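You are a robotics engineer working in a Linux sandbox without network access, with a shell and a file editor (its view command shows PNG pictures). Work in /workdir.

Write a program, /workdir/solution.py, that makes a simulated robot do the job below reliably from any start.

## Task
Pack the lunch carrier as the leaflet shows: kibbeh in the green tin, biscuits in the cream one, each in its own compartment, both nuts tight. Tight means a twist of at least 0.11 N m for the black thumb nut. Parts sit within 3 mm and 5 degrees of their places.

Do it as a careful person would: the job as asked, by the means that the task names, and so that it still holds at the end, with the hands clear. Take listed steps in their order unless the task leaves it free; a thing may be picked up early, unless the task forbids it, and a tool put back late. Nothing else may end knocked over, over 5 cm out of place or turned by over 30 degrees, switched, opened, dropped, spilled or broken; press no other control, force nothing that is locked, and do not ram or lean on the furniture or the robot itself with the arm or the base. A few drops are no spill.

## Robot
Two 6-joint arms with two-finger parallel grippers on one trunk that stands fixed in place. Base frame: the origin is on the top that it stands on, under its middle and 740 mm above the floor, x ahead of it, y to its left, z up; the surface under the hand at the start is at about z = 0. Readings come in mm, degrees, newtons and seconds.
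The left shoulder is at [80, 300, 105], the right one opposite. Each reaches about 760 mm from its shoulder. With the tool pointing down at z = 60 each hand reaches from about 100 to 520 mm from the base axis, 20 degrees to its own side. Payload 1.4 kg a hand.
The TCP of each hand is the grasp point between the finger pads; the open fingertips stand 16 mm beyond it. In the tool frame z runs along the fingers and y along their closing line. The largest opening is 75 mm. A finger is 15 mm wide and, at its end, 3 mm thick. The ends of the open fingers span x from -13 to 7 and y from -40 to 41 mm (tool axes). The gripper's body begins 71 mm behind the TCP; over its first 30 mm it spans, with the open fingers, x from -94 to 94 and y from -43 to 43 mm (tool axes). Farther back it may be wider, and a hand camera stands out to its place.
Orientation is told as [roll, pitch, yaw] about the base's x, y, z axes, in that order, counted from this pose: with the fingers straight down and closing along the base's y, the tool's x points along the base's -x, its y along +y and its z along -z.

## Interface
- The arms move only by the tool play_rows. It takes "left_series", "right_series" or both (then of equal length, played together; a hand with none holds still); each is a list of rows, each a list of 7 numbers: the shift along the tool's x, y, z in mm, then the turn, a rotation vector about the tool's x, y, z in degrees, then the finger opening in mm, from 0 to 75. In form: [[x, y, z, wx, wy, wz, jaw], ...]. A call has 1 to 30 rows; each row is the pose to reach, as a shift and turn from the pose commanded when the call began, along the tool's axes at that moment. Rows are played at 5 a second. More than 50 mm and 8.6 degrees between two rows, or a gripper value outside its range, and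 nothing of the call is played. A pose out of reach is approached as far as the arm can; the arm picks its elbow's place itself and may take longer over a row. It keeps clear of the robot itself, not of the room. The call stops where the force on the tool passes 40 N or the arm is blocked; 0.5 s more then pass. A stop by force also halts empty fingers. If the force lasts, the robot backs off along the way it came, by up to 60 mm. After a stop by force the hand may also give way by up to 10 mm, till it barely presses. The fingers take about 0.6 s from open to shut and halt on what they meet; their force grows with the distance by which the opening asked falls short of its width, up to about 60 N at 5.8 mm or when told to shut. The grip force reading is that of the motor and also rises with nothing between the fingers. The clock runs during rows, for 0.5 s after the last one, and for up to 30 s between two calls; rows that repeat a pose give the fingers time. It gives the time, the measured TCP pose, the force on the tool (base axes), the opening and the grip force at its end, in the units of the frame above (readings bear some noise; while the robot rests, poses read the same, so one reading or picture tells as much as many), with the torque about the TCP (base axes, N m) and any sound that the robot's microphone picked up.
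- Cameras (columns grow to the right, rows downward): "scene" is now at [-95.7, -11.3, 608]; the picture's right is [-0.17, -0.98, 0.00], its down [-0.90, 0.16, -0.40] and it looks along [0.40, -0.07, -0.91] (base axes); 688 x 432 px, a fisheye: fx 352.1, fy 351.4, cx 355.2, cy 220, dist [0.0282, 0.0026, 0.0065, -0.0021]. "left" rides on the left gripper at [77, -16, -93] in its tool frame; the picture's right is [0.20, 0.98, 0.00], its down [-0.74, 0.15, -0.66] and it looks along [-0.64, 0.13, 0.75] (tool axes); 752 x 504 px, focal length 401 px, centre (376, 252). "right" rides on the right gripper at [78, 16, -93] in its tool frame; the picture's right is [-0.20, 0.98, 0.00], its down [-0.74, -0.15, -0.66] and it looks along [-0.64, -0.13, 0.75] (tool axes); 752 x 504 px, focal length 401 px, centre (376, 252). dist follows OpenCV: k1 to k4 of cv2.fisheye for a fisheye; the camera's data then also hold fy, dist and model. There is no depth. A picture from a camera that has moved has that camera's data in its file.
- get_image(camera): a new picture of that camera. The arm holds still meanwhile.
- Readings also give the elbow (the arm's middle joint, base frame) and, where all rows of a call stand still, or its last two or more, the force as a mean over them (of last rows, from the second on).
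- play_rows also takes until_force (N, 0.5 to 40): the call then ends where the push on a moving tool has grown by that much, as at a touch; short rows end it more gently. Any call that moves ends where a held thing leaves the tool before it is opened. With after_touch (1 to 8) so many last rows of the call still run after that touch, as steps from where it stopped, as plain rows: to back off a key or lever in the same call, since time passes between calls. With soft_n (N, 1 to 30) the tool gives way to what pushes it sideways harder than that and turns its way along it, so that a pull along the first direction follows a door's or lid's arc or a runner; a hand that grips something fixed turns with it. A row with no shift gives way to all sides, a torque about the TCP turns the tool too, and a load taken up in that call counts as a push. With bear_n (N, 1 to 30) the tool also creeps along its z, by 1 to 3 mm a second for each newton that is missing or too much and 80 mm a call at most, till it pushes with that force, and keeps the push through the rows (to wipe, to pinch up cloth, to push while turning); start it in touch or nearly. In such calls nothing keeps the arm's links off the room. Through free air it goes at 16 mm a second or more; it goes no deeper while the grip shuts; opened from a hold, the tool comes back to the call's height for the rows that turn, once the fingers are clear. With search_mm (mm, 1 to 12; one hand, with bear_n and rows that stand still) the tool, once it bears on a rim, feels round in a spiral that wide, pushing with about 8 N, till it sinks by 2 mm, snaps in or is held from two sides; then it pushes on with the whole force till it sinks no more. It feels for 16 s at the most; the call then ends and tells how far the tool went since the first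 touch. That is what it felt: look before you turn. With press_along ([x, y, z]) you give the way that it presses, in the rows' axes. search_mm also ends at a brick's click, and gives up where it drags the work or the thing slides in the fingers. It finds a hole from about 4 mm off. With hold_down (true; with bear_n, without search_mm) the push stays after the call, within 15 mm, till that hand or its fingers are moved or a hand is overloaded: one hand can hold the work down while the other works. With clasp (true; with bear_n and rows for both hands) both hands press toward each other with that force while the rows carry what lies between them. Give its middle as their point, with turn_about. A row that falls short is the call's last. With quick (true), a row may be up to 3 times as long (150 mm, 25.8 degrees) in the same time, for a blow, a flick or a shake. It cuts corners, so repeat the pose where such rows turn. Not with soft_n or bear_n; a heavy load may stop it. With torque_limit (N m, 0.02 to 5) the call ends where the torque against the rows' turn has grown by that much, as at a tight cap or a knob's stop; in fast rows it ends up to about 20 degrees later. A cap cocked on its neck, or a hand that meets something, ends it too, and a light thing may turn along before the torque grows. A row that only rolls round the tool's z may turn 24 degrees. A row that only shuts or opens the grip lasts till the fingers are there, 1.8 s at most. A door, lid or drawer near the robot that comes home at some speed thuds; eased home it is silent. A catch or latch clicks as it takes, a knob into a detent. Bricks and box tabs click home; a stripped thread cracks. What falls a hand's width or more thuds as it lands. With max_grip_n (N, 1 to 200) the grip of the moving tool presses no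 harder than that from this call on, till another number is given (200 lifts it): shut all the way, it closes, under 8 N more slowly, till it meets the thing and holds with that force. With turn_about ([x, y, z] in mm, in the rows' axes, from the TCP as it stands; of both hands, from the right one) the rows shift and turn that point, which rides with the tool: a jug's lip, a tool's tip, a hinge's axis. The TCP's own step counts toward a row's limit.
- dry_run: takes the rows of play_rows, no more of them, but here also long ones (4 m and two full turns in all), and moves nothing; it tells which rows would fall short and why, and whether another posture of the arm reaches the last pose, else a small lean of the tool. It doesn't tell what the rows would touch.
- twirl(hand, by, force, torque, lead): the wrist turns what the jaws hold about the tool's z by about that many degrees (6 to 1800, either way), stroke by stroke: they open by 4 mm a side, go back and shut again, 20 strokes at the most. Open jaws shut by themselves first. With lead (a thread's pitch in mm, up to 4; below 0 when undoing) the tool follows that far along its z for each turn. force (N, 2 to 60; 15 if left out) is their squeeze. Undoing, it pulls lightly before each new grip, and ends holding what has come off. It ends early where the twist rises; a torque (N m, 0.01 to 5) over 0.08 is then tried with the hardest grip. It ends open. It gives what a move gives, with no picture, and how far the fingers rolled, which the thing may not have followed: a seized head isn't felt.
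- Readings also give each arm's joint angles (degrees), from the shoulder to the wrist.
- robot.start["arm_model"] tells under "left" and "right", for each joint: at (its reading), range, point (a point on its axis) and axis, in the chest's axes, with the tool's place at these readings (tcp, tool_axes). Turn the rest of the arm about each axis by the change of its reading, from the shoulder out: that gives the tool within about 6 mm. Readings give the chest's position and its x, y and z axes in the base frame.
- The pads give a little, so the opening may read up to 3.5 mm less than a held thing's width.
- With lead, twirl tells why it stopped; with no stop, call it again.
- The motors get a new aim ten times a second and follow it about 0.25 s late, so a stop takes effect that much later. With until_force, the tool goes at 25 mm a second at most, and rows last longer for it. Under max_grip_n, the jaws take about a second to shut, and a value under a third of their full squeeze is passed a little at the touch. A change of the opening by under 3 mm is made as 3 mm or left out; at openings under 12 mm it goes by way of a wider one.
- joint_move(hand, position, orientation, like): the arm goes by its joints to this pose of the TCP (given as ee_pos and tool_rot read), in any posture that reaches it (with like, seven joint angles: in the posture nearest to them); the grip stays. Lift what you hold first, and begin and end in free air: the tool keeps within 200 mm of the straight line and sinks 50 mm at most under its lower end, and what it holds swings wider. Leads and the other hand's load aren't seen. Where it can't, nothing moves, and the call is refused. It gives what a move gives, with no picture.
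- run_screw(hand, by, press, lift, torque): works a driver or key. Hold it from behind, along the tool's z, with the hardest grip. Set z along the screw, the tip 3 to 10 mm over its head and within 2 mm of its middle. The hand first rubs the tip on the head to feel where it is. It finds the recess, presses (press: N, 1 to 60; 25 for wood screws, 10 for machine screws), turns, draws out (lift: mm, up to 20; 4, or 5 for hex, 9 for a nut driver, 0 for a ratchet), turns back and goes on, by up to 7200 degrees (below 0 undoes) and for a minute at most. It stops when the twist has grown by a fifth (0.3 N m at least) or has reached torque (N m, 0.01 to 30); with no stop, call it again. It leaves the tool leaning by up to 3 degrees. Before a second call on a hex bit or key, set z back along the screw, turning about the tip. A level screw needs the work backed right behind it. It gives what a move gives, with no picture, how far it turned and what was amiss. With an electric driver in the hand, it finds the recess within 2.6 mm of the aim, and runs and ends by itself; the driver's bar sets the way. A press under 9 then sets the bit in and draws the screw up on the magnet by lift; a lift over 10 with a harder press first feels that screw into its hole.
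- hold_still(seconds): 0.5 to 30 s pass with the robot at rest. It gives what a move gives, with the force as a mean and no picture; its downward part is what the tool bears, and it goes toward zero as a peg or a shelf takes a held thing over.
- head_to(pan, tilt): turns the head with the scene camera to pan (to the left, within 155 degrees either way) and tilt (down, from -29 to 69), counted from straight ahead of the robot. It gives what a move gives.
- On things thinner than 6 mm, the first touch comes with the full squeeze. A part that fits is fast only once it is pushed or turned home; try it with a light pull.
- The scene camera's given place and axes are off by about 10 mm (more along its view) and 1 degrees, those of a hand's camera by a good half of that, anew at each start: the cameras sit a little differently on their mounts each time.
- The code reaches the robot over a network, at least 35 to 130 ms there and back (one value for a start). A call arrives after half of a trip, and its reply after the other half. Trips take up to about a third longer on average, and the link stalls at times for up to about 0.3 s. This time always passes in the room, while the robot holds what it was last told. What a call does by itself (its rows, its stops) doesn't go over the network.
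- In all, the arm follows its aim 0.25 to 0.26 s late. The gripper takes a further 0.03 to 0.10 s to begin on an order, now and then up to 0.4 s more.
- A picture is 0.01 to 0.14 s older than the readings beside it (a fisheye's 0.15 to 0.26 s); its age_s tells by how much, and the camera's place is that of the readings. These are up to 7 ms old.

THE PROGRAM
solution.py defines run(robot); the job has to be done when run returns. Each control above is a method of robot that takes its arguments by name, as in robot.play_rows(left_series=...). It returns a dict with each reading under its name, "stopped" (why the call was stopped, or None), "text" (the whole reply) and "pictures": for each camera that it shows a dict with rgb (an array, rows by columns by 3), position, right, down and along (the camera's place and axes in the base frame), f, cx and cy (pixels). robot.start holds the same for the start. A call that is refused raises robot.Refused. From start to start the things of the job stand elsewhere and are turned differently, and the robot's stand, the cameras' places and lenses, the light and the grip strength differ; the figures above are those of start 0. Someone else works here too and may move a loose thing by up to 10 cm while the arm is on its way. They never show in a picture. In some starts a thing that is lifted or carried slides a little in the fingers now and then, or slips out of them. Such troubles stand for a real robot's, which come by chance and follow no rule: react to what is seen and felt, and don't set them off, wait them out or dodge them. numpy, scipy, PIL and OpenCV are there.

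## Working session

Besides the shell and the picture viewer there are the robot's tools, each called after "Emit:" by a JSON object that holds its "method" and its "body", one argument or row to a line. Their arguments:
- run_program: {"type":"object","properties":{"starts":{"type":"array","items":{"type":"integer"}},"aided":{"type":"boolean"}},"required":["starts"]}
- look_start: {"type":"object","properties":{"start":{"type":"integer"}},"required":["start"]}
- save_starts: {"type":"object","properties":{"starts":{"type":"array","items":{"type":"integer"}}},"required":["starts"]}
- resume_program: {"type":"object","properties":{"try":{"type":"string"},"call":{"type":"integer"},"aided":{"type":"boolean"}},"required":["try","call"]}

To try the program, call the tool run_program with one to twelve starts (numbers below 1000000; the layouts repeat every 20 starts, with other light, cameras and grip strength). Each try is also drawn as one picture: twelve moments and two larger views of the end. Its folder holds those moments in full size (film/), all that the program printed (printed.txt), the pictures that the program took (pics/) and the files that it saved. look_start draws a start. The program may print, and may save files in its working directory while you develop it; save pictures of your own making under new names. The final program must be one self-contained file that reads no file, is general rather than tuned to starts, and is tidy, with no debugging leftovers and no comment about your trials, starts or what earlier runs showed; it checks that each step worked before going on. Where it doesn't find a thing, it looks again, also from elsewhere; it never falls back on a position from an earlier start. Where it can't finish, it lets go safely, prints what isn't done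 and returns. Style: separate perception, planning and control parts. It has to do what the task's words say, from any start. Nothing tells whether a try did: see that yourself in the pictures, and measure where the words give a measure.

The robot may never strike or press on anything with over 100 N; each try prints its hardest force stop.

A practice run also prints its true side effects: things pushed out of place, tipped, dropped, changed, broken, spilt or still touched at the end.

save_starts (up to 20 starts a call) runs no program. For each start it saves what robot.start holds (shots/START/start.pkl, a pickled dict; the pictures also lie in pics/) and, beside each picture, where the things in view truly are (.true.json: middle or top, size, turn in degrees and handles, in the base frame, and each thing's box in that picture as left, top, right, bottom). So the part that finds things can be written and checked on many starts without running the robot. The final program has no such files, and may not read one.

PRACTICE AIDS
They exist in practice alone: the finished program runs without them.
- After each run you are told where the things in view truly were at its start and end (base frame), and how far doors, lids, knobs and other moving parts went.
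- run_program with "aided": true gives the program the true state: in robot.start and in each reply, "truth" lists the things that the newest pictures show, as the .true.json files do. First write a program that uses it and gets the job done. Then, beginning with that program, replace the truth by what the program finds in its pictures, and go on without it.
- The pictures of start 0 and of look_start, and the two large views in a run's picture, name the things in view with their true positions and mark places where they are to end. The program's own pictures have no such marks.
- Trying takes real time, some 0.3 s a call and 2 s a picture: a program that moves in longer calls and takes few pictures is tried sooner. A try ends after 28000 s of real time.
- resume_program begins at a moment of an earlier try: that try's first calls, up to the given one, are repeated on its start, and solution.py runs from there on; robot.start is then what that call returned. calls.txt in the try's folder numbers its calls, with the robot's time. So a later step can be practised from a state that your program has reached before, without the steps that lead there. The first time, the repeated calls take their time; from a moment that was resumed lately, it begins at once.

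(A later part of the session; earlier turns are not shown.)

```bash
cd /workdir && cat src/c_vision.py src/a_geometry.py
```

```text
# ======================================================================================
# Perception: pictures, and fitting shapes to their edges
# ======================================================================================

def tint_of(colours):
    """Logarithms of brightness, of red over green and of green over blue."""
    logs = np.log(colours + 4)
    return np.stack([logs[..., 1], logs[..., 0] - logs[..., 1], logs[..., 1] - logs[..., 2]], -1)


class Picture:
    """One camera picture, its pose, and the parts of the robot that stand in its view."""

    DIRECTIONS = 8

    def __init__(self, shot, pose=None, blockers=()):
        self.rgb = np.asarray(shot["rgb"], np.float32)
        self.focus = np.array([shot["f"], shot.get("fy", shot["f"])])
        self.centre = np.array([shot["cx"], shot["cy"]])
        self.distortion = shot["dist"] if shot.get("model") == "fisheye" else None
        self.close = self.distortion is None
        if pose is None:
            pose = pose_of(np.array([shot["right"], shot["down"], shot["along"]]).T, shot["position"])
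        self.pose = pose
        self.blockers = list(blockers)
        self.size = np.array(self.rgb.shape[1::-1])
        self.tones = cv2.GaussianBlur(np.sqrt(self.rgb * 255), (0, 0), 0.7)

    @property
    def eye(self):
        return self.pose[:3, 3]

    def yellowness(self):
        """The same picture with tones in which flutes and shadows hardly show."""
        twin = copy.copy(self)
        tints = tint_of(cv2.GaussianBlur(self.rgb, (0, 0), 0.9) + 8)
        twin.tones = tints @ np.float32([[12, 0], [-190, 0], [125, 30]])
        twin.__dict__.pop("edge_maps", None)
        return twin

    def project(self, points):
        local = (points - self.eye) @ self.pose[:3, :3]
        if self.distortion is None:
            return self.centre + self.focus * local[..., :2] / np.maximum(local[..., 2:], 1.0)
        angle = np.arctan2(length(local[..., :2]), local[..., 2])
        angle = angle * np.polyval([*self.distortion[::-1], 1.0], angle ** 2)
        return self.centre + self.focus * unit(local[..., :2]) * angle[..., None]

    def contains(self, pixels, border=3):
        return np.all((pixels > border) & (pixels < self.size - 1 - border), axis=-1)

    def shows(self, points, things=()):
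        """Which points lie in the picture and are hidden neither by the robot nor by these things."""
        shown = self.contains(self.project(points))
        for shape, pose, grow in ([(shape, pose, 1.0) for shape, pose in self.blockers]
                                  + [(thing.shape, thing.pose, -0.3) for thing in things]):
            back = inverse(pose)
            shown[shown] = ~shape.hides(apply(back, self.eye), apply(back, points[shown]), grow)
        return shown

    def sample(self, image, pixels):
        """An image's values at a two-dimensional array of pixel positions."""
        return cv2.remap(image, pixels.astype(np.float32), None, cv2.INTER_LINEAR, borderMode=cv2.BORDER_REPLICATE)

    def edge_maps(self):
        """For each direction, how clearly an edge runs across it near each pixel, less the usual."""
        across, down = (cv2.Sobel(self.tones, cv2.CV_32F, *order) / 8 for order in ((1, 0), (0, 1)))
        xx, xy, yy = (cv2.GaussianBlur(product.sum(2), (0, 0), 1.0)
                      for product in (across * across, across * down, down * down))
        maps = []
        for angle in np.arange(self.DIRECTIONS) * np.pi / self.DIRECTIONS:
            cosine, sine = float(np.cos(angle)), float(np.sin(angle))
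            energy = np.clip(xx * cosine ** 2 + 2 * xy * cosine * sine + yy * sine ** 2, 0, xx + yy)
            clarity = np.maximum(np.sqrt(energy) - 1.3 * np.sqrt(xx + yy - energy), 0) / (np.sqrt(energy) + 4)
            maps.append(cv2.GaussianBlur(clarity, (0, 0), 1.3) - 0.6 * cv2.blur(clarity, (21, 21)))
        return np.array(maps)

    def nearest_edges(self, pixels, normals, reach):
        """Offset along each normal to the likeliest edge within reach, and that edge's strength."""
        offsets = np.arange(-reach - 2, reach + 3)
        line = pixels[:, None] + offsets[:, None] * normals[:, None]
        sideways = normals[:, None, ::-1] * [1, -1]
        tones = sum(self.sample(self.tones, line + step * sideways) for step in (-1.2, 0, 1.2)) / 3
        slopes = length(tones[:, 2:] - tones[:, :-2]) / 2
        before, here, after = slopes[:, :-2], slopes[:, 1:-1], slopes[:, 2:]
        strengths = np.where((here > before) & (here >= after), here, 0)
        offsets = offsets[2:-2] + 0.5 * (before - after) / np.minimum(before - 2 * here + after, -1e-6) * (strengths > 0)
        best = np.argmax(strengths / (strengths + 8) * np.exp(-1.2 * (offsets / reach) ** 2), 1)
        return offsets[np.arange(len(best)), best], strengths[np.arange(len(best)), best]


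class Outline:
    """The edge points of some things that a picture should show."""

    def __init__(self, picture, things, others=()):
        found = []
        for number, thing in enumerate(things):
            points, stretches, outer = thing.shape.edges_seen_from(apply(inverse(thing.pose), picture.eye))
            found.append((apply(thing.pose, points), stretches @ thing.pose[:3, :3].T, outer,
                          np.full(len(points), number)))
        points, stretches, outer, owners = (np.concatenate(column) for column in zip(*found))
        shown = picture.shows(points, [*things, *others])
        self.points, self.outer, self.owners = points[shown], outer[shown], owners[shown]
        self.pixels = picture.project(self.points)
        runs = picture.project(self.points + stretches[shown]) - self.pixels
        self.normals = unit(runs)[:, ::-1] * [1, -1]
        self.weights = np.minimum(length(runs) / 8, 1) * np.where(self.outer, 1.0, 0.6)


def lever(arm):
    """How a shift and turn about a point moves something at an offset from that point."""
    matrix = np.eye(6)
    matrix[:3, 3:] = np.radians(np.cross(np.eye(3), arm).T)
    return matrix


def nudged(pose, step):
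    """A pose after a shift and a turn about its own origin, both along the base's axes."""
    return pose_of(rotation(step[3:]) @ pose[:3, :3], pose[:3, 3] + step[:3])


def nudge_between(first, second):
    return np.concatenate([second[:3, 3] - first[:3, 3], rotation_vector(second[:3, :3] @ first[:3, :3].T)])


def doubt_of(sizes, axes=np.eye(3)):
    """Covariance of a pose from the standard deviations of its shifts and turns along some axes."""
    frame = np.kron(np.eye(2), axes)
    return frame @ np.diag(np.square(sizes)) @ frame.T


def joint_doubt(things, common, plays):
    """The doubt about a group that moves as its first member does, and whose others have some play besides."""
    levers = np.vstack([lever(thing.pose[:3, 3] - things[0].pose[:3, 3]) for thing in things])
    return levers @ common @ levers.T + block_diag(np.zeros((6, 6)), *plays)


def search(picture, things, doubt, others=()):
    """Moves a rigid group, within the doubt about its first member, to where the edges fit best."""
    starts = [thing.pose for thing in things]
    origin = starts[0][:3, 3]
    radius = things[0].shape.radius
    distance = length(origin - picture.eye)
    step = 2.5 * distance / picture.focus[0]
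    view = np.roll(np.linalg.svd((origin - picture.eye)[None])[2], -1, 0).T
    spread = np.linalg.cholesky(view.T @ doubt[:3, :3] @ view)
    strides = [step, step, step * distance / radius] / np.diag(spread)
    grid = np.array(list(itertools.product(*[np.arange(-(2.7 // s), 2.7 // s + 1) * s for s in strides])))
    grid = grid[length(grid) < 2.8]
    shifts = (grid @ spread.T @ view.T).astype(np.float32)
    turn_step = min(np.degrees(step / radius), 15.0)
    turn_count = min(2.5 * np.sqrt(doubt[5, 5]), 180) // turn_step
    best_score, best_poses = -np.inf, starts
    for angle in np.arange(-turn_count, turn_count + 1) * turn_step:
        for thing, start in zip(things, starts):
            thing.pose = turned_about(start, origin, [0, 0, angle])
        outline = Outline(picture, things, others)
        if outline.weights.sum() < 3:
            continue
        picks = np.searchsorted(np.cumsum(outline.weights), np.linspace(0.01, 0.99, 120) * outline.weights.sum())
        bins = np.round(np.arctan2(*outline.normals[picks].T[::-1]) * picture.DIRECTIONS / np.pi).astype(int)
        pixels = picture.project(outline.points[picks] + shifts[:, None]).round().astype(int).clip(0, picture.size - 1)
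        scores = picture.edge_maps[bins % picture.DIRECTIONS, pixels[..., 1], pixels[..., 0]].mean(1)
        scores -= 0.004 * (length(grid) ** 2 + angle ** 2 / doubt[5, 5])
        if scores.max() > best_score:
            best_score = scores.max()
            best_poses = [shift(*shifts[scores.argmax()]) @ thing.pose for thing in things]
    for thing, pose in zip(things, best_poses):
        thing.pose = pose


@dataclass
class Fit:
    """How well fitted things match a picture, and what the picture tells about their poses."""
    match: np.ndarray
    evidence: np.ndarray
    information: np.ndarray
    doubt: np.ndarray

    @property
    def overall(self):
        return float(self.match @ self.evidence / max(self.evidence.sum(), 1e-6))

    @property
    def support(self):
        """Grows with each edge that is found and falls with each that is not; hidden ones count for nothing."""
        return float((self.match - 0.4) @ self.evidence)


def refine(picture, things, expected, doubt, others=(), reaches=(5, 4, 3, 2, 2)):
    """Adjusts the things' poses to nearby edges, weighed against the expected poses and their doubt."""
    count = len(things)
    stiffness = np.linalg.inv(doubt)
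    result = Fit(np.zeros(count), np.zeros(count), np.zeros_like(doubt), doubt)
    for reach in reaches:
        outline = Outline(picture, things, others)
        if len(outline.points) < 8:
            break
        offsets, strengths = picture.nearest_edges(outline.pixels, outline.normals, reach)
        pulls = np.stack([((picture.project(outline.points + 0.1 * axis) - outline.pixels) * outline.normals).sum(1)
                          for axis in np.eye(3)], 1) / 0.1
        arms = outline.points - np.array([thing.pose[:3, 3] for thing in things])[outline.owners]
        slopes = np.zeros((len(pulls), count, 6))
        slopes[np.arange(len(pulls)), outline.owners] = np.hstack([pulls, np.radians(np.cross(arms, pulls))])
        slopes = slopes.reshape(len(pulls), -1)
        strayed = np.concatenate([nudge_between(pose, thing.pose) for pose, thing in zip(expected, things)])
        clear = np.clip(strengths / 2.5 - 0.4, 0, 1)
        step = np.zeros(6 * count)
        for _ in range(5):
            weights = outline.weights * clear / (1 + ((offsets - slopes @ step) / (0.3 * reach)) ** 2) / 0.6 ** 2
            information = slopes.T @ (slopes * weights[:, None])
            step = np.linalg.solve(information + stiffness, slopes.T @ (weights * offsets) - stiffness @ strayed)
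        for thing, part in zip(things, step.reshape(-1, 6)):
            thing.pose = nudged(thing.pose, part)
        agreed = clear * np.exp(-0.5 * ((offsets - slopes @ step) / 0.9) ** 2)
        evidence = np.bincount(outline.owners, outline.weights, count)
        match = np.bincount(outline.owners, outline.weights * agreed, count) / np.maximum(evidence, 1e-6)
        result = Fit(match, evidence, information, np.linalg.inv(information + stiffness))
    return result


def fit(picture, things, doubt, others=()):
    """Fits a group of things, whose poses have this joint doubt."""
    if things[0].kind is BISCUIT:
        picture = picture.yellowness
    expected = [thing.pose for thing in things]
    search(picture, things, doubt[:6, :6], others)
    return refine(picture, things, expected, doubt, others)
"""Packs the lunch carrier: two filled tins, lid, handle and two tight thumb nuts.

Lengths are in mm and angles in degrees. A pose is a 4x4 matrix in the robot's base frame.
A part's own frame has its origin in the middle of its underside and its x along the posts' line.
"""
import contextlib
import copy
import functools
import itertools
import types
from dataclasses import dataclass

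import cv2
import numpy as np
from scipy.linalg import block_diag
from scipy.optimize import least_squares
from scipy.spatial import ConvexHull

# ======================================================================================
# Geometry
# ======================================================================================

UP = np.array([0.0, 0.0, 1.0])
TOOL_DOWN = np.diag([-1.0, 1.0, -1.0])
SIDES = ("left", "right")


def rotation(vector):
    """Rotation matrix of a rotation vector."""
    return cv2.Rodrigues(np.radians(np.asarray(vector, float)))[0]


def rotation_vector(matrix):
    return np.degrees(cv2.Rodrigues(np.ascontiguousarray(matrix))[0].ravel())


def about_x(angle):
    return rotation([angle, 0, 0])


def about_y(angle):
    return rotation([0, angle, 0])


def about_z(angle):
    return rotation([0, 0, angle])


def pose_of(turn=None, place=(0, 0, 0)):
    pose = np.eye(4)
    if turn is not None:
        pose[:3, :3] = turn
    pose[:3, 3] = place
    return pose


def shift(x=0.0, y=0.0, z=0.0):
    return pose_of(place=(x, y, z))


def twist(step):
    """Pose of a shift (first three numbers) and a rotation vector (last three)."""
    return pose_of(rotation(step[3:6]), step[:3])


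def untwist(pose):
    return np.concatenate([pose[:3, 3], rotation_vector(pose[:3, :3])])


def inverse(pose):
    return pose_of(pose[:3, :3].T, -pose[:3, :3].T @ pose[:3, 3])


def apply(pose, points):
    return np.asarray(points, float) @ pose[:3, :3].T + pose[:3, 3]


def length(vectors):
    return np.linalg.norm(vectors, axis=-1)


def unit(vectors):
    return vectors / (length(vectors)[..., None] + 1e-12)


def wrap(angle, period=360.0):
    return (angle + period / 2) % period - period / 2


def bearing(vector):
    return float(np.degrees(np.arctan2(vector[1], vector[0])))


def yaw_of(pose):
    return bearing(pose[:3, 0])


def tilt_of(pose):
    return float(np.degrees(np.arccos(np.clip(pose[2, 2], -1, 1))))


def upright(place, yaw=0.0):
    return pose_of(about_z(yaw), place)


def turned_about(pose, point, vector):
    """The pose after a rotation about a point, both given in the base frame."""
    turn = rotation(vector)
    return pose_of(turn, point - turn @ point) @ pose


def gap_between(first, second):
    """Distance and angle between two poses."""
    step = untwist(inverse(first) @ second)
    return length(step[:3]), length(step[3:])


def blend(first, second, share):
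    """The pose a share of the straight way from one pose to another."""
    return first @ twist(share * untwist(inverse(first) @ second))


def tool_turn(yaw, pitch=0.0, roll=0.0):
    """Tool orientation: fingers down, leaned away from the hand camera by pitch, turned by yaw."""
    return about_z(yaw) @ about_y(-pitch) @ about_x(roll) @ TOOL_DOWN


class Kinematics:
    """One arm's chain: turntable, three joints in a plane, a sideways wrist joint and the roll."""

    UPPER_ARM, FOREARM, WRIST_LINK, ELBOW_BEND, SHOULDER_OFFSET = 264.0, 252.3, 74.0, 13.76, 20.0
    WRIST_TO_TCP = np.array([44.0, 0.0, 166.2])
    LOW = np.array([-148.0, -88.0, 24.0, -88.0, 2.0, -118.0])
    HIGH = np.array([173.0, 118.0, 175.0, 88.0, 178.0, 118.0])

    def __init__(self, side):
        self.sign = 1 if side == "left" else -1
        self.base = np.array([60.0, 300.0 * self.sign, 105.0])

    def joint_places(self, joints):
        """Shoulder, elbow, forearm's end and wrist centre."""
        slopes = np.radians(np.cumsum(joints[1:4]) - [0, self.ELBOW_BEND, 0])
        links = np.array([self.UPPER_ARM, self.FOREARM, self.WRIST_LINK])
        out = self.SHOULDER_OFFSET + np.concatenate([[0], np.cumsum(links * np.sin(slopes))])
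        up = np.concatenate([[0], np.cumsum(links * np.cos(slopes))])
        azimuth = np.radians(-self.sign * joints[0])
        return self.base + np.stack([out * np.cos(azimuth), out * np.sin(azimuth), up], 1)

    def forward(self, joints):
        turn = (about_z(-self.sign * joints[0]) @ about_y(np.sum(joints[1:4]) - 180)
                @ about_x(self.sign * (joints[4] - 90)) @ about_z(self.sign * joints[5]) @ TOOL_DOWN)
        return pose_of(turn, self.joint_places(joints)[3] + turn @ self.WRIST_TO_TCP)

    def solve(self, pose):
        """Joint angles for a tool pose, or None if it is too far; the limits are not checked."""
        wrist = pose[:3, 3] - pose[:3, :3] @ self.WRIST_TO_TCP - self.base
        azimuth = bearing(wrist)
        local = about_z(-azimuth) @ pose[:3, :3]
        sideways = np.degrees(np.arcsin(np.clip(local[1, 2], -1, 1)))
        slope = np.degrees(np.arctan2(local[0, 2], local[2, 2])) % 360
        out = np.hypot(*wrist[:2]) - self.SHOULDER_OFFSET - self.WRIST_LINK * np.sin(np.radians(slope))
        up = wrist[2] - self.WRIST_LINK * np.cos(np.radians(slope))
        cosine = ((out ** 2 + up ** 2 - self.UPPER_ARM ** 2 - self.FOREARM ** 2)
                  / (2 * self.UPPER_ARM * self.FOREARM))
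        if abs(cosine) > 1:
            return None
        bend = np.arccos(cosine)
        shoulder = np.degrees(np.arctan2(out, up) - np.arctan2(self.FOREARM * np.sin(bend),
                                                               self.UPPER_ARM + self.FOREARM * cosine))
        elbow = np.degrees(bend) + self.ELBOW_BEND
        roll = bearing(((about_y(slope - 180) @ about_x(sideways)).T @ local @ TOOL_DOWN)[:, 0])
        return np.array([-self.sign * azimuth, shoulder, elbow, slope - shoulder - elbow,
                         90 + self.sign * sideways, self.sign * roll])

    def margin(self, joints):
        """How far the nearest joint is from its limit; below zero when out of reach."""
        if joints is None:
            return -99.0
        return float(min(np.min(joints - self.LOW), np.min(self.HIGH - joints)))


def nominal_camera_mount(side):
    """Pose of a hand camera (x right, y down, z along its view) in the tool frame, as designed."""
    swing = about_z(-11.73 if side == "left" else 11.73)
    return pose_of(swing @ about_y(-41.0) @ about_z(90.0), swing @ [79.15, 0.0, -93.5])
```

```bash
cd /workdir && cat src/b_models.py
```

```text
# ======================================================================================
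# Models of the things and of the robot
# ======================================================================================

def turned(profile, x=0.0):
    """Corners of a body of revolution about an upright axis, from pairs of radius and height."""
    count = max(12, int(np.pi / np.arccos(1 - 0.08 / max(radius for radius, _ in profile))))
    angles = np.arange(count) * 2 * np.pi / count
    return np.array([(x + radius * np.cos(angle), radius * np.sin(angle), z)
                     for radius, z in profile for angle in angles])


def cylinder(radius, low, high, x=0.0):
    return turned([(radius, low), (radius, high)], x)


def box(xs, ys, zs):
    return np.array(list(itertools.product(xs, ys, zs)), float)


def rod(start, end, radius, count=12):
    """Corners of a round bar between two points."""
    across = np.linalg.svd(np.subtract(end, start)[None])[2][1:]
    angles = np.arange(count) * 2 * np.pi / count
    ring = radius * np.stack([np.cos(angles), np.sin(angles)], 1) @ across
    return np.concatenate([ring + start, ring + end])


def wire(path, radius):
    """Corners of each piece of a round wire that is bent along a path in the plane y = 0."""
    ways = unit(np.gradient(np.cumsum([np.zeros(3), *unit(np.diff(path, axis=0))], axis=0), axis=0))
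    angles = np.arange(12)[:, None] * np.pi / 6
    rings = [point + radius * (np.cos(angles) * [0, 1, 0] + np.sin(angles) * np.cross(way, [0, 1, 0]))
             for point, way in zip(path, ways)]
    return [np.concatenate(pair) for pair in zip(rings, rings[1:])]


class Solid:
    """A convex body given by its corners, perhaps with a convex hollow that opens on its faces."""

    def __init__(self, corners, hollow=None):
        self.hull = ConvexHull(corners)
        self.corners = corners
        self.planes = np.unique(self.hull.equations.round(5), axis=0)
        self.middle = (corners.min(0) + corners.max(0)) / 2
        self.radius = length(corners - self.middle).max()
        self.hollow = None if hollow is None else Solid(hollow)

    def distance(self, points):
        """How far points are outside, or at least that far; below zero inside."""
        outside = (points @ self.planes[:, :3].T + self.planes[:, 3]).max(-1)
        return outside if self.hollow is None else np.maximum(outside, -self.hollow.distance(points))

    def passage(self, eye, rays, grow):
        """The shares of each ray at which it enters and leaves the body."""
        rates = rays @ self.planes[:, :3].T
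        shares = (grow - self.planes[:, :3] @ eye - self.planes[:, 3]) / np.where(rates == 0, 1e-9, rates)
        return np.where(rates < 0, shares, 0).max(1), np.where(rates >= 0, shares, 1).min(1)

    def hides(self, eye, rays, grow):
        enters, leaves = self.passage(eye, rays, grow)
        hidden = enters < leaves
        if self.hollow is not None:
            first, last = self.hollow.passage(eye, rays, 0.3 + abs(grow))
            hidden &= (first > enters) | (last < leaves)
        return hidden

    def ridges(self):
        """Each edge as its two ends and the outward normals of the two faces that meet there."""
        found = []
        for body in filter(None, (self, self.hollow)):
            faces, corners = body.hull.equations, body.hull.simplices
            flush = np.abs(faces[:, None] - self.planes).max(2).min(1) < 1e-3
            normals = np.where(flush[:, None], 1, -1) * faces[:, :3]
            for first, slot in itertools.product(range(len(faces)), range(3)):
                second = body.hull.neighbors[first, slot]
                if first < second and normals[first] @ normals[second] < 0.9999:
                    found.append([*body.corners[np.delete(corners[first], slot)], normals[first], normals[second]])
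        return np.array(found)


class Shape:
    """A union of solids, with points along its edges for matching pictures and for keeping clear."""

    SPACING = 4.0

    def __init__(self, *solids):
        self.solids = [solid if isinstance(solid, Solid) else Solid(solid) for solid in solids]
        self.corners = np.concatenate([solid.corners for solid in self.solids])
        self.middle = (self.corners.min(0) + self.corners.max(0)) / 2
        self.radius = length(self.corners - self.middle).max()

    def edges(self):
        """Rows of a point, the stretch of edge it stands for and the two normals there."""
        kept = []
        for solid in self.solids:
            rows = np.array([[start + (index + 0.5) / count * (end - start), (end - start) / count, first, second]
                             for start, end, first, second in solid.ridges()
                             for count in [int(np.ceil(length(end - start) / self.SPACING))]
                             for index in range(count)])
            for other in self.solids:
                if other is not solid:
                    probes = rows[:, :1] + 0.3 * rows[:, 2:] - 0.1 * rows[:, :1:-1]
                    rows = rows[other.distance(probes).min(1) > 0]
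            kept.append(rows)
        return np.concatenate(kept)

    def cloud(self):
        """Surface points about 3 mm apart."""
        points = np.concatenate([self.edges[:, 0], self.corners])
        return points[np.unique(np.round(points / 3.5), axis=0, return_index=True)[1]]

    def edges_seen_from(self, eye):
        """Points and stretches of the edges that face an eye, and which of them are outlines."""
        points, stretches, normals = self.edges[:, 0], self.edges[:, 1], self.edges[:, 2:]
        facing = (np.einsum("nfi,ni->nf", normals, eye - points) > 0).sum(1)
        sharp = (normals[:, 0] * normals[:, 1]).sum(1) < 0.5
        seen = (facing == 1) | (sharp & (facing == 2))
        return points[seen], stretches[seen], facing[seen] == 1

    def hides(self, eye, points, grow):
        """Which points the shape, grown by a margin, hides from an eye."""
        rays = points - eye
        directions = unit(rays)
        hidden = np.zeros(len(points), bool)
        for solid in self.solids:
            offset = solid.middle - eye
            near = offset @ offset - (directions @ offset) ** 2 < (solid.radius + 2 * abs(grow)) ** 2
            near &= ~hidden
            if near.any():
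                hidden[near] = solid.hides(eye, rays[near], grow)
        return hidden

    def distance(self, points):
        """How far each point is from the shape, at least."""
        return np.min([solid.distance(points) for solid in self.solids], 0)

    def clearance(self, pose, points, enough=30.0):
        """How far the shape, at a pose, keeps from all these points; no more than enough."""
        local = (points - pose[:3, 3]) @ pose[:3, :3]
        local = local[np.all((local > self.corners.min(0) - enough) & (local < self.corners.max(0) + enough), 1)]
        return float(self.distance(local).min(initial=enough))

    def lowest(self, pose):
        return float((self.corners @ pose[2, :3]).min() + pose[2, 3])


POST_X, POST_TOP, LID_TOP, NUT_SEAT, THREAD_START = 78.0, 112.0, 92.0, 97.7, 103.9
BOARD_HEIGHT = 8.0
ENDS = (1, -1)


def frame_shape():
    return Shape(cylinder(63, 0, 8), box((-88, 88), (-11, 11), (0, 8)),
                 *[turned([(3, 8), (3, POST_TOP - 0.8), (2.2, POST_TOP)], end * POST_X) for end in ENDS])


def tin_shape():
    return Shape(Solid(cylinder(60, 0, 40), cylinder(57, 4, 40)),
                 box((-57, 57), (-1.5, 1.5), (4, 13.5)), box((-1.5, 1.5), (-57, 57), (4, 13.5)),
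                 *[Solid(cylinder(9, 22, 34, end * POST_X), cylinder(4, 22, 34, end * POST_X)) for end in ENDS],
                 *[box((end * 59, end * 71), (-6, 6), (24, 32)) for end in ENDS])


def lid_shape():
    return Shape(cylinder(55, 0, 6), cylinder(60.3, 6, 10), cylinder(7.5, 10, 20), cylinder(10.8, 20, 28))


def handle_shape():
    grip = turned([(radius, end * half) for radius, half in ((6.5, 23), (7.55, 22.55), (8, 21.5)) for end in ENDS])
    solids = [apply(pose_of(about_y(90), (0, 0, 45.6)), grip)]
    leg = np.array([(41.8, 0, 5), (34.7, 0, 36.5), (33.3, 0, 40.3), (30.8, 0, 43.3), (27.4, 0, 45.1), (22, 0, 45.6)])
    for end in ENDS:
        solids += [Solid(cylinder(11, 0, 6, end * POST_X), cylinder(4.1, 0, 6, end * POST_X)),
                   box((end * 36.2, end * 73), (-9.4, 9.4), (0, 6)), *wire(leg * [end, 1, 1], 2.75)]
    return Shape(*solids)


def nut_shape():
    return Shape(Solid(cylinder(12.8, 7, 19), cylinder(3.3, 7, 19)), Solid(cylinder(7.4, 0, 7), cylinder(3.3, 0, 7)))


def kibbeh_shape():
    return Shape(turned([(11.5, 0), (15, 1.6), (16.4, 5), (16.9, 13), (16.4, 21), (15, 24.4), (11.5, 26)]))


def biscuit_shape():
    return Shape(turned([(15, 0), (17, 4), (17, 10), (15, 17), (10.5, 23), (5, 25.7), (1, 26)]))


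FINGER_TIP = np.concatenate([box((-7, 6), (0, 2.5), [15]), box((-14, 6), (0, 4.5), [5]), box((-35, 6), (0, 9), [-18])])
FINGER_ROOT = np.concatenate([box((-35, 6), (0, 9), [-18]), box((-54, 6), (0, 18), [-39]),
                              box((-70, 6), (0, 25), [-55, -71])])
HAND_BODY = [Solid(box((-94, 94), (-43, 43), (-101, -71))), Solid(rod((-44, 0, -100), (-44, 0, -200), 42, 8)),
             Solid(box((-40, 100), (-36, 36), (-135, -76)))]


@functools.lru_cache(maxsize=None)
def finger_shape(gap):
    return Shape(*[(piece + [0, gap / 2, 0]) * [1, end, 1] for piece in (FINGER_TIP, FINGER_ROOT) for end in ENDS])


HAND = Shape(*HAND_BODY)


def arm_shape(kinematics, joints):
    """The links of an arm, somewhat thicker than they are, in the base frame."""
    places = kinematics.joint_places(joints)
    return Shape(*[rod(start - 40 * unit(end - start), end + 45 * unit(end - start), 58, 8)
                   for start, end in zip(places, places[1:])])


MAST = Shape(cylinder(58, 0, 14), rod((0, 0, 0), (-14, 0, 55), 48, 12), rod((0, 0, 0), (-150, 0, 570), 28, 8))
STANDS = Shape(*[piece for y in (300, -300)
                 for piece in (box((23, 97), (y - 102, y + 102), (0, 8)), rod((60, y, 0), (60, y, 105), 50, 12))])
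FIXTURES = np.concatenate([MAST.cloud, STANDS.cloud])


def disc_points(radii, z):
    return np.array([(radius * np.cos(angle), radius * np.sin(angle), z)
                     for radius in radii for angle in np.radians(np.arange(0, 360, 30))])


@dataclass(eq=False)
class Kind:
    """What a sort of thing looks like.

    tint is its colour against the table's wood, as logarithms of brightness, red over green and green
    over blue; patch holds points that show this colour, and spot the radii within which and beyond
    which it is seen and not seen from above. turns are the yaws at which it looks the same, tilts the
    ways in which it may lie; contrast weighs the tints so that a small thing differs by 1 from its ground.
    """
    name: str
    count: int
    shape: Shape
    tint: tuple
    leeway: tuple
    patch: np.ndarray
    spot: tuple
    turns: tuple = tuple(range(0, 360, 15))
    tilts: tuple = (0,)
    contrast: tuple = (0, 0, 0)

    @property
    def round(self):
        return len(self.turns) > 2

    @property
    def small(self):
        return bool(self.shape.radius < 40)


FRAME = Kind("frame", 1, frame_shape(), (0.08, -0.21, -0.31), (0.3, 0.08, 0.08), disc_points((20, 45), 8), (52, 75), (0, 180))
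GREEN_TIN = Kind("green tin", 1, tin_shape(), (-0.7, -1.3, 0.05), (0.6, 0.5, 0.25), disc_points((20, 45), 28), (52, 85), (0, 180))
CREAM_TIN = Kind("cream tin", 1, GREEN_TIN.shape, (0.1, -0.17, -0.02), (0.6, 0.045, 0.1), GREEN_TIN.patch, (52, 85), (0, 180))
LID = Kind("lid", 1, lid_shape(), (-0.3, -0.16, -0.24), (0.45, 0.07, 0.09), disc_points((35, 50), 9), (50, 70))
HANDLE = Kind("handle", 1, handle_shape(), (-0.05, 0.35, 0.4), (0.4, 0.2, 0.3), box((-16, -8, 0, 8, 16), (-2, 2), [46]), (7, 30), (0, 180))
KIBBEH = Kind("kibbeh", 4, kibbeh_shape(), (-0.85, 0.4, 0.05), (0.35, 0.13, 0.2), disc_points((4, 10), 13), (13, 28), tilts=(0, 57, 90), contrast=(-0.5, 3, 0))
BISCUIT = Kind("biscuit", 4, biscuit_shape(), (0.6, -0.11, 0.05), (0.55, 0.15, 0.3), disc_points((4, 8), 13), (14, 26), contrast=(1.5, -7.5, 5))
NUT = Kind("nut", 2, nut_shape(), (-1.9, -0.24, -0.43), (0.55, 0.17, 0.2), disc_points((4, 7), 12), (9, 22), tuple(range(0, 360, 6)), tilts=(0, 90, 180), contrast=(-1.5, 0, 0))
FOOD = (KIBBEH, BISCUIT)
KINDS = (FRAME, GREEN_TIN, CREAM_TIN, LID, HANDLE, KIBBEH, BISCUIT, NUT)


@dataclass(eq=False)
class Thing:
    """A thing with its pose and the doubt about that; it is sure once a hand camera has seen it.

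    views are the last pictures from which it was judged how the thing lies.
    """
    kind: Kind
    pose: np.ndarray
    doubt: np.ndarray = None
    sure: bool = False
    views: tuple = ()

    @property
    def shape(self):
        return self.kind.shape

    @property
    def middle(self):
        return apply(self.pose, self.shape.middle)

    @property
    def bottom(self):
        return self.shape.lowest(self.pose)

    @property
    def top(self):
        return float(apply(self.pose, self.shape.corners)[:, 2].max())

    @property
    def standing(self):
        return tilt_of(self.pose) < 35
```

```bash
cd /workdir && cat src/f_planning.py
```

```text
# ======================================================================================
# Planning
# ======================================================================================

@dataclass
class Handling:
    """How the fingers take a kind of thing.

    holds are the places for the pads, as x, y and the tool's yaw in the thing's axes; tip_height is that
    of the fingertips above its underside; gaps are the least and the most that the fingers read on it;
    force limits their squeeze, and on brittle things they feel their way; food is let go a little above
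    its seat, by drop; blindness is the cost of seating a part with only one post in view.
    """
    holds: tuple
    tip_height: float
    leans: tuple
    gaps: tuple
    opening: int
    release: int
    force: float = 200.0
    brittle: bool = False
    drop: float = 0.0
    blindness: float = 0.0


ON_AXIS = ((0, 0, 0),)
TIN_HANDLING = Handling(((0, -20, 90), (-20, 0, 0)), 6.5, (-12, 0, 12, 24, 34), (0.8, 5), 20, 16, blindness=2.0)
HANDLING = {GREEN_TIN: TIN_HANDLING, CREAM_TIN: TIN_HANDLING,
            KIBBEH: Handling(ON_AXIS, 7, (-20, 0, 12, 24, 34), (28, 36), 46, 40, force=4, drop=2),
            BISCUIT: Handling(ON_AXIS, 4.5, (-20, 0, 12, 24, 34), (30.4, 36), 46, 39, brittle=True, drop=3.5),
            LID: Handling(ON_AXIS, 13, (0, 12, 24, 34), (17, 25), 44, 34, blindness=0.7),
            HANDLE: Handling(ON_AXIS, 34, (0, 12, 24, 34, 44), (12, 18), 38, 30),
            NUT: Handling(ON_AXIS, 6, (-30, -15, 0, 15, 25, 35), (22, 28), 42, 36)}
TIPPING_LEANS = (-38, -30, -15, 0, 15, 30, 38)
PARKED = np.array([-35.0, -30, 75, 80, 90, 0])
HOVER = 9.0
STROKE_STEP = 8.0
DEAD_END = 1000.0


def grasp_at(point, yaw, lean, depth=5.0):
    """The tool's pose with a point between the pads, this far beyond the TCP."""
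    turn = tool_turn(yaw, lean)
    return pose_of(turn, point - depth * turn[:, 2])


@functools.lru_cache(maxsize=None)
def standing_grasps(kind):
    """The tool's poses on a thing that stands, in the thing's axes."""
    handling = HANDLING[kind]
    poses = [grasp_at(np.array([x, y, 0.0]), yaw, lean) for x, y, yaw in handling.holds for lean in handling.leans]
    return [shift(z=handling.tip_height - finger_shape(0).lowest(pose)) @ pose for pose in poses]


def lying_grasps(thing):
    """The tool's poses, in the thing's axes, that let it be tipped upright about the fingers' closing line."""
    yaws = bearing(thing.pose[:3, 2]) + np.arange(0, 360, 30 if tilt_of(thing.pose) > 150 else 180)
    waist = apply(thing.pose, [0, 0, 13.3])
    poses = [grasp_at(waist, yaw, lean, 9.0) for yaw in yaws for lean in TIPPING_LEANS]
    return [inverse(thing.pose) @ shift(z=max(thing.bottom + 3 - finger_shape(0).lowest(pose), 0)) @ pose
            for pose in poses]


def way_to(thing, grasp):
    """The tool's poses for taking a thing: where it looks at it, where it hovers and where it grips."""
    gripping = thing.pose @ grasp
    hovering = shift(z=thing.top + 8 - finger_shape(0).lowest(gripping)) @ gripping
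    return [hovering @ shift(z=-35), hovering, gripping]


def way_into(frame, seat, goal, hold):
    """The tool's poses for seating a part: where it arrives, where it hovers and where it lets go."""
    rise = seat.entry + HOVER - seat.pose[2, 3]
    return [frame.pose @ shift(z=height) @ goal @ inverse(hold) for height in (rise + 7, rise, HANDLING[seat.kind].drop)]


def segment_distance(points, start, end):
    shares = np.clip((points - start) @ (end - start) / length(end - start) ** 2, 0, 1)
    return length(points - start - shares[:, None] * (end - start))


class Room:
    """Judges the poses of one arm by its joints' limits and by what stands in the way.

    BULGES are spheres round the left hand, as middle and radius, that the robot keeps off its upper arms and stands.
    """

    BULGES = np.array([(-54, 0, -75, 115), (-3, 52, -62, 63), (-3, -52, -62, 63), (2, 40, -5, 57), (2, -40, -5, 57),
                       (81, -20, -128, 66)], float)
    LIFTED = np.array([0.0, -12, 85, 80, 90, 0])
    LIFTS = (0.0, 0.1, 0.22, 0.4, 0.65, 1.0)

    def __init__(self, calibration, obstacles, setbacks):
        self.calibration = calibration
        self.kinematics = calibration.kinematics
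        self.obstacles = obstacles
        self.setbacks = setbacks
        self.links = [np.array([(60, y - 69, 41), (60, y + 69, 41)]) for y in (300, -300)]
        self.links.append(self.kinematics.joint_places(PARKED)[:2] * [1, -1, 1])

    def strain(self, poses):
        """A cost that grows toward the joints' limits, with the tool's lean and where the same has failed before."""
        margin = np.inf
        for pose in poses:
            margin = min(margin, self.kinematics.margin(self.calibration.joints_for(pose)))
            if margin < 2:
                return np.inf
        failures = sum(np.all(np.array(gap_between(pose, poses[-1])) < (20, 14)) for pose in self.setbacks)
        return 12 / margin + ((180 - tilt_of(poses[-1])) / 30) ** 2 + 2 * failures

    def clearance(self, joints, gap, load=None):
        """How far the hand, and its load as shape and pose in the hand, keep from everything."""
        pose = self.calibration.pose_at(joints)
        points = self.obstacles[np.all(np.abs(self.obstacles[:, :2] - pose[:2, 3]) < 230, 1)]
        shoulder, elbow = self.kinematics.joint_places(joints)[:2]
        distances = [HAND.clearance(pose, points), HAND.lowest(pose), finger_shape(gap).clearance(pose, points) + 6]
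        middles = apply(self.kinematics.forward(joints), self.BULGES[:, :3] * [1, self.kinematics.sign, 1])
        distances += [np.min(segment_distance(middles, *link) - self.BULGES[:, 3]) + 3 for link in [(shoulder, elbow), *self.links]]
        if load:
            distances.append(load[0].clearance(pose @ load[1], points))
        return min(distances)

    def crowding(self, poses, gap, least=7.0):
        """A cost that grows as the hand comes near to things."""
        nearest = least + 18
        for pose in poses[::-1]:
            nearest = min(nearest, self.clearance(self.calibration.joints_for(pose), gap))
            if nearest < least:
                return np.inf
        return 12 / (nearest - least + 4) - 12 / 22

    def cheapest(self, options, gap):
        """The least cost, and its label, among options that each hold an extra cost, poses and a label."""
        best = (np.inf, None)
        for cost, poses, label in sorted(((extra + self.strain(poses), poses, label) for extra, poses, label in options),
                                         key=lambda option: option[0]):
            if cost >= best[0]:
                break
            best = min(best, (cost + self.crowding(poses, gap), label), key=lambda pair: pair[0])
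        return best

    def exits(self, joints):
        """Ways out of a posture, each with its cost: straight up if need be, then toward the lifted posture."""
        pose = self.calibration.pose_at(joints)
        for height in (0, 20, 45):
            raised = self.calibration.joints_for(shift(z=height) @ pose) if height else joints
            if height == 0 or self.kinematics.margin(raised) > 0:
                for share in self.LIFTS:
                    yield share + height / 100, [joints, raised, raised + share * (self.LIFTED - raised) * [0, 1, 1, 1, 1, 0]]

    def route(self, start, goal, gap, load=None, berth=20.0):
        """Postures that lead from one to another, lifted no more than is needed to keep clear; or None."""
        floor = 45.0 if load else 68.0

        def state(joints):
            pose = self.calibration.pose_at(joints)
            lowest = min([finger_shape(gap).lowest(pose)] + ([load[0].lowest(pose @ load[1])] if load else []))
            return pose[:3, 3], np.array([self.clearance(joints, gap, load), lowest])

        ends = [(place, np.minimum(spare - 30 / berth, (berth / 3, floor))) for place, spare in (state(start), state(goal))]

        @functools.lru_cache(maxsize=None)
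        def clear(first, second):
            first, second = np.array(first), np.array(second)
            for share in np.linspace(0, 1, 2 + int(np.abs((second - first) * [1, 1, 1, 0.6, 0.5, 0.35]).max() / 2)):
                place, spare = state(first + share * (second - first))
                needed = np.min([(berth, floor)] + [least + (berth / 100, 0.2) * length((place - end)[None, :2])
                                                    for end, least in ends], 0)
                if np.any(spare < needed):
                    return False
            return True

        for (_, leaving), (_, arriving) in sorted(itertools.product(self.exits(start), self.exits(goal)),
                                                  key=lambda pair: pair[0][0] + pair[1][0] + max(pair[0][0], pair[1][0])):
            postures = leaving + arriving[::-1]
            if all(clear(tuple(postures[leg]), tuple(postures[leg + 1])) for leg in (0, 4, 1, 3, 2)):
                return postures
        return self.route(start, goal, gap, load, berth / 2) if berth > 10 else None

    def viewpoints(self, point, distances, floor):
        """Postures, with the fingertips above a height, from which the hand camera sees a point."""
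        found = []
        azimuth = bearing(point - self.kinematics.base)
        for turn, lean, distance in itertools.product((0, -35, 35, -70, 70, -100, 100), (10, -10, -25, 25, 40), distances):
            pose = pose_of(tool_turn(azimuth + turn, lean))
            camera = pose @ self.calibration.mount
            pose = shift(*(point - apply(camera, distance * unit(np.array([0, -0.17, 1]))))) @ pose
            joints = self.calibration.joints_for(pose)
            if (self.kinematics.margin(joints) > 5 and finger_shape(75).lowest(pose) > floor
                    and self.clearance(joints, 75) >= 30):
                found.append(joints)
        return found


@dataclass
class Pick:
    cost: float
    side: str
    thing: Thing
    grasp: np.ndarray


@dataclass
class Threading:
    """The arm that turns a nut, its grasp, and the nut's yaws through one stroke."""
    cost: float
    side: str
    grasp: np.ndarray
    yaws: np.ndarray


class Planner:
    """Chooses arms, grasps and places from what is known of the scene."""

    def __init__(self, scene, calibrations):
        self.scene = scene
        self.calibrations = calibrations
        self.setbacks = {side: [] for side in SIDES}

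    def room(self, side, without=None):
        return Room(self.calibrations[side], self.scene.obstacles(without), self.setbacks[side])

    def tour(self, side, start):
        """Postures, as unlike as may be, from which a hand camera sees the frame and the nearest large things."""
        room = self.room(side)
        others = sorted((thing for thing in self.scene.loose if not thing.kind.small),
                        key=lambda thing: length(thing.middle - room.kinematics.base))
        chosen = []
        for thing, count in zip([self.scene.carrier.frame, *others], (4, 2, 2)):
            views = room.viewpoints(thing.middle, (230, 290), 95)
            for _ in range(min(count, len(views))):
                chosen.append(max(views, key=lambda view: min((length((view - other) * [1, 2, 1, 1, 1, 0.6])
                                                               for other in chosen), default=0)))
        ordered = [start]
        while chosen:
            ordered.append(chosen.pop(int(np.argmin([np.abs(view - ordered[-1]).max() for view in chosen]))))
        return ordered[1:]

    def viewpoint(self, point, distances, joints):
        """The arm and the posture with which a point is seen best, or None."""
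        found = [(self.room(side).strain([self.calibrations[side].pose_at(view)]) + np.abs(view - joints[side]).max() / 200,
                  side, view) for side in SIDES for view in self.room(side).viewpoints(point, distances, 70)[:12]]
        return min(found, key=lambda option: option[0])[1:] if found else None

    def picks(self, thing, without=None, joints=None):
        """For each arm and way of holding, the best pick of a thing; joints are the arms' present ones."""
        found = {}
        gap = HANDLING[thing.kind].opening
        grasps = standing_grasps(thing.kind) if thing.standing else lying_grasps(thing)
        turns = [upright((0, 0, 0), turn) for turn in (thing.kind.turns if thing.standing else (0,))]
        for side in SIDES:
            room = self.room(side, without or thing)
            for number, grasp in enumerate(grasps):
                options = [(self.detour(side, joints, way[1]), way, turn @ grasp)
                           for turn in turns for way in [way_to(thing, turn @ grasp)]
                           if finger_shape(gap).lowest(way[-1]) > thing.bottom + 2]
                cost, chosen = room.cheapest(options, gap)
                if chosen is not None:
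                    found[side, number] = Pick(cost, side, thing, chosen)
        return found

    def detour(self, side, joints, pose):
        goal = self.calibrations[side].joints_for(pose) if joints else None
        return 0.0 if goal is None else min(np.abs(goal - joints[side]).max() / 100, 0.5)

    def seating(self, side, kind, hold):
        """The cost of seating a part that is held so, with the seat and the part's pose in the frame's axes."""
        carrier = self.scene.carrier
        options = []
        for seat, turn in itertools.product(carrier.free_seats(kind), kind.turns):
            goal = seat.pose @ upright((0, 0, 0), turn)
            way = way_into(carrier.frame, seat, goal, hold)
            across = abs(wrap(yaw_of(goal @ inverse(hold)), 180)) > 45
            if tilt_of(way[-1]) > 130:
                options.append((0.0 if across else HANDLING[kind].blindness, way, (seat, goal)))
        return self.room(side).cheapest(options, HANDLING[kind].release)

    def seatings(self, kind):
        return {(side, number): self.seating(side, kind, inverse(grasp))[0]
                for side in SIDES for number, grasp in enumerate(standing_grasps(kind))}

    def direct_picks(self, thing, seatings, without=None, joints=None):
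        """The picks of a standing thing from which it can be seated, with the cost of both."""
        return [Pick(pick.cost + seatings[key], pick.side, thing, pick.grasp)
                for key, pick in self.picks(thing, without, joints).items() if seatings[key] < np.inf]

    def next_pick(self, things, joints):
        """The best pick among things of one kind: one that leads to a seat, else one that leads nearer to it."""
        seatings = self.seatings(things[0].kind)
        picks = [pick for thing in things if thing.standing for pick in self.direct_picks(thing, seatings, None, joints)]
        if picks:
            return min(picks, key=lambda pick: pick.cost)
        picks = [pick for thing in things for pick in self.picks(thing, None, joints).values()]
        for pick in sorted(picks, key=lambda pick: pick.cost + self.least_tilt(pick) / 10):
            if self.stopover(pick.side, pick.thing, inverse(pick.grasp), seatings)[0] < DEAD_END:
                return pick
        return None

    @staticmethod
    def least_tilt(pick):
        """How nearly upright a thing can be set down from a pick."""
        return 0.0 if pick.thing.standing else min(tilt_of(pose_of(tool_turn(0, lean)) @ inverse(pick.grasp))
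                                                   for lean in TIPPING_LEANS)

    def stopover(self, side, thing, hold, seatings=None):
        """The cost and the pose of setting a held thing down on the table, so that it can be seated or righted from there."""
        kind = thing.kind
        seatings = seatings or self.seatings(kind)
        room = self.room(side, thing)
        reach = length(kind.shape.corners[:, :2]).max()
        found = []
        for spot in self.scene.free_spots(reach + 12 if kind.small else reach - 15, thing):
            options = {}
            for pose in self.poses_on(spot, thing, hold):
                tilt = tilt_of(pose)
                rest = 0 if tilt < 24 else 90 if abs(tilt - 90) < 22 else None
                if rest is not None and kind.shape.clearance(pose, room.obstacles) > 10:
                    yaw = bearing(pose[:3, 2]) if rest else 0.0 if kind.round else yaw_of(pose)
                    way = [shift(z=45) @ pose @ inverse(hold), pose @ inverse(hold)]
                    options.setdefault((rest, round(yaw)), []).append((abs(tilt - rest) / 20 + rest / 20, way, pose))
            for (rest, yaw), ways in options.items():
                cost, pose = room.cheapest(ways, HANDLING[kind].opening)
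                if pose is not None:
                    found.append((cost + length(spot[:2] - self.scene.carrier.frame.middle[:2]) / 100, pose,
                                  resting(kind, spot, rest, yaw, spot[2])))
        best, chosen = np.inf, None
        for cost, pose, rested in sorted(found, key=lambda option: option[0]):
            if cost + 3 > best:
                break
            onward = (self.direct_picks(rested, seatings, thing) if rested.standing else
                      [pick for pick in self.picks(rested, thing).values() if self.least_tilt(pick) < 24])
            cost += min([pick.cost for pick in onward], default=DEAD_END)
            if cost < best:
                best, chosen = cost, pose
        return best, chosen

    @staticmethod
    def poses_on(spot, thing, hold):
        """The poses that a held thing can be given just above a spot: upright, or as the tool's lean allows."""
        yaws = range(0, 360, 30)
        turns = [about_z(yaw) for yaw in yaws]
        if len(thing.kind.tilts) > 1 and not thing.standing:
            turns = [tool_turn(yaw, lean) @ hold[:3, :3] for yaw in yaws for lean in TIPPING_LEANS]
        for turn in turns:
            middle = turn @ thing.shape.middle
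            yield pose_of(turn, spot + [-middle[0], -middle[1], 1 - thing.shape.lowest(pose_of(turn))])

    def threading(self, nut):
        """The best way to turn a nut that is on its post, or None."""
        found = []
        for side, grasp in itertools.product(SIDES, standing_grasps(NUT)):
            room = self.room(side, nut)
            yaws = bearing(nut.middle - room.kinematics.base) + np.arange(120, -121, -STROKE_STEP)
            costs = []
            for yaw in yaws:
                way = [upright([*nut.pose[:2, 3], z], yaw) @ grasp for z in (THREAD_START + 26, NUT_SEAT)]
                cost = room.strain(way)
                costs.append(cost if cost == np.inf else cost + room.crowding(way, HANDLING[NUT].release))
            off_centre = length(apply(grasp, -Kinematics.WRIST_TO_TCP)[:2])
            for count in (16, 11, 6):
                found += [Threading(max(costs[first:first + count]) + 20 / count + off_centre / 30, side, grasp,
                                    yaws[first:first + count]) for first in range(len(yaws) - count + 1)]
        best = min(found, key=lambda threading: threading.cost)
        return best if best.cost < np.inf else None
```

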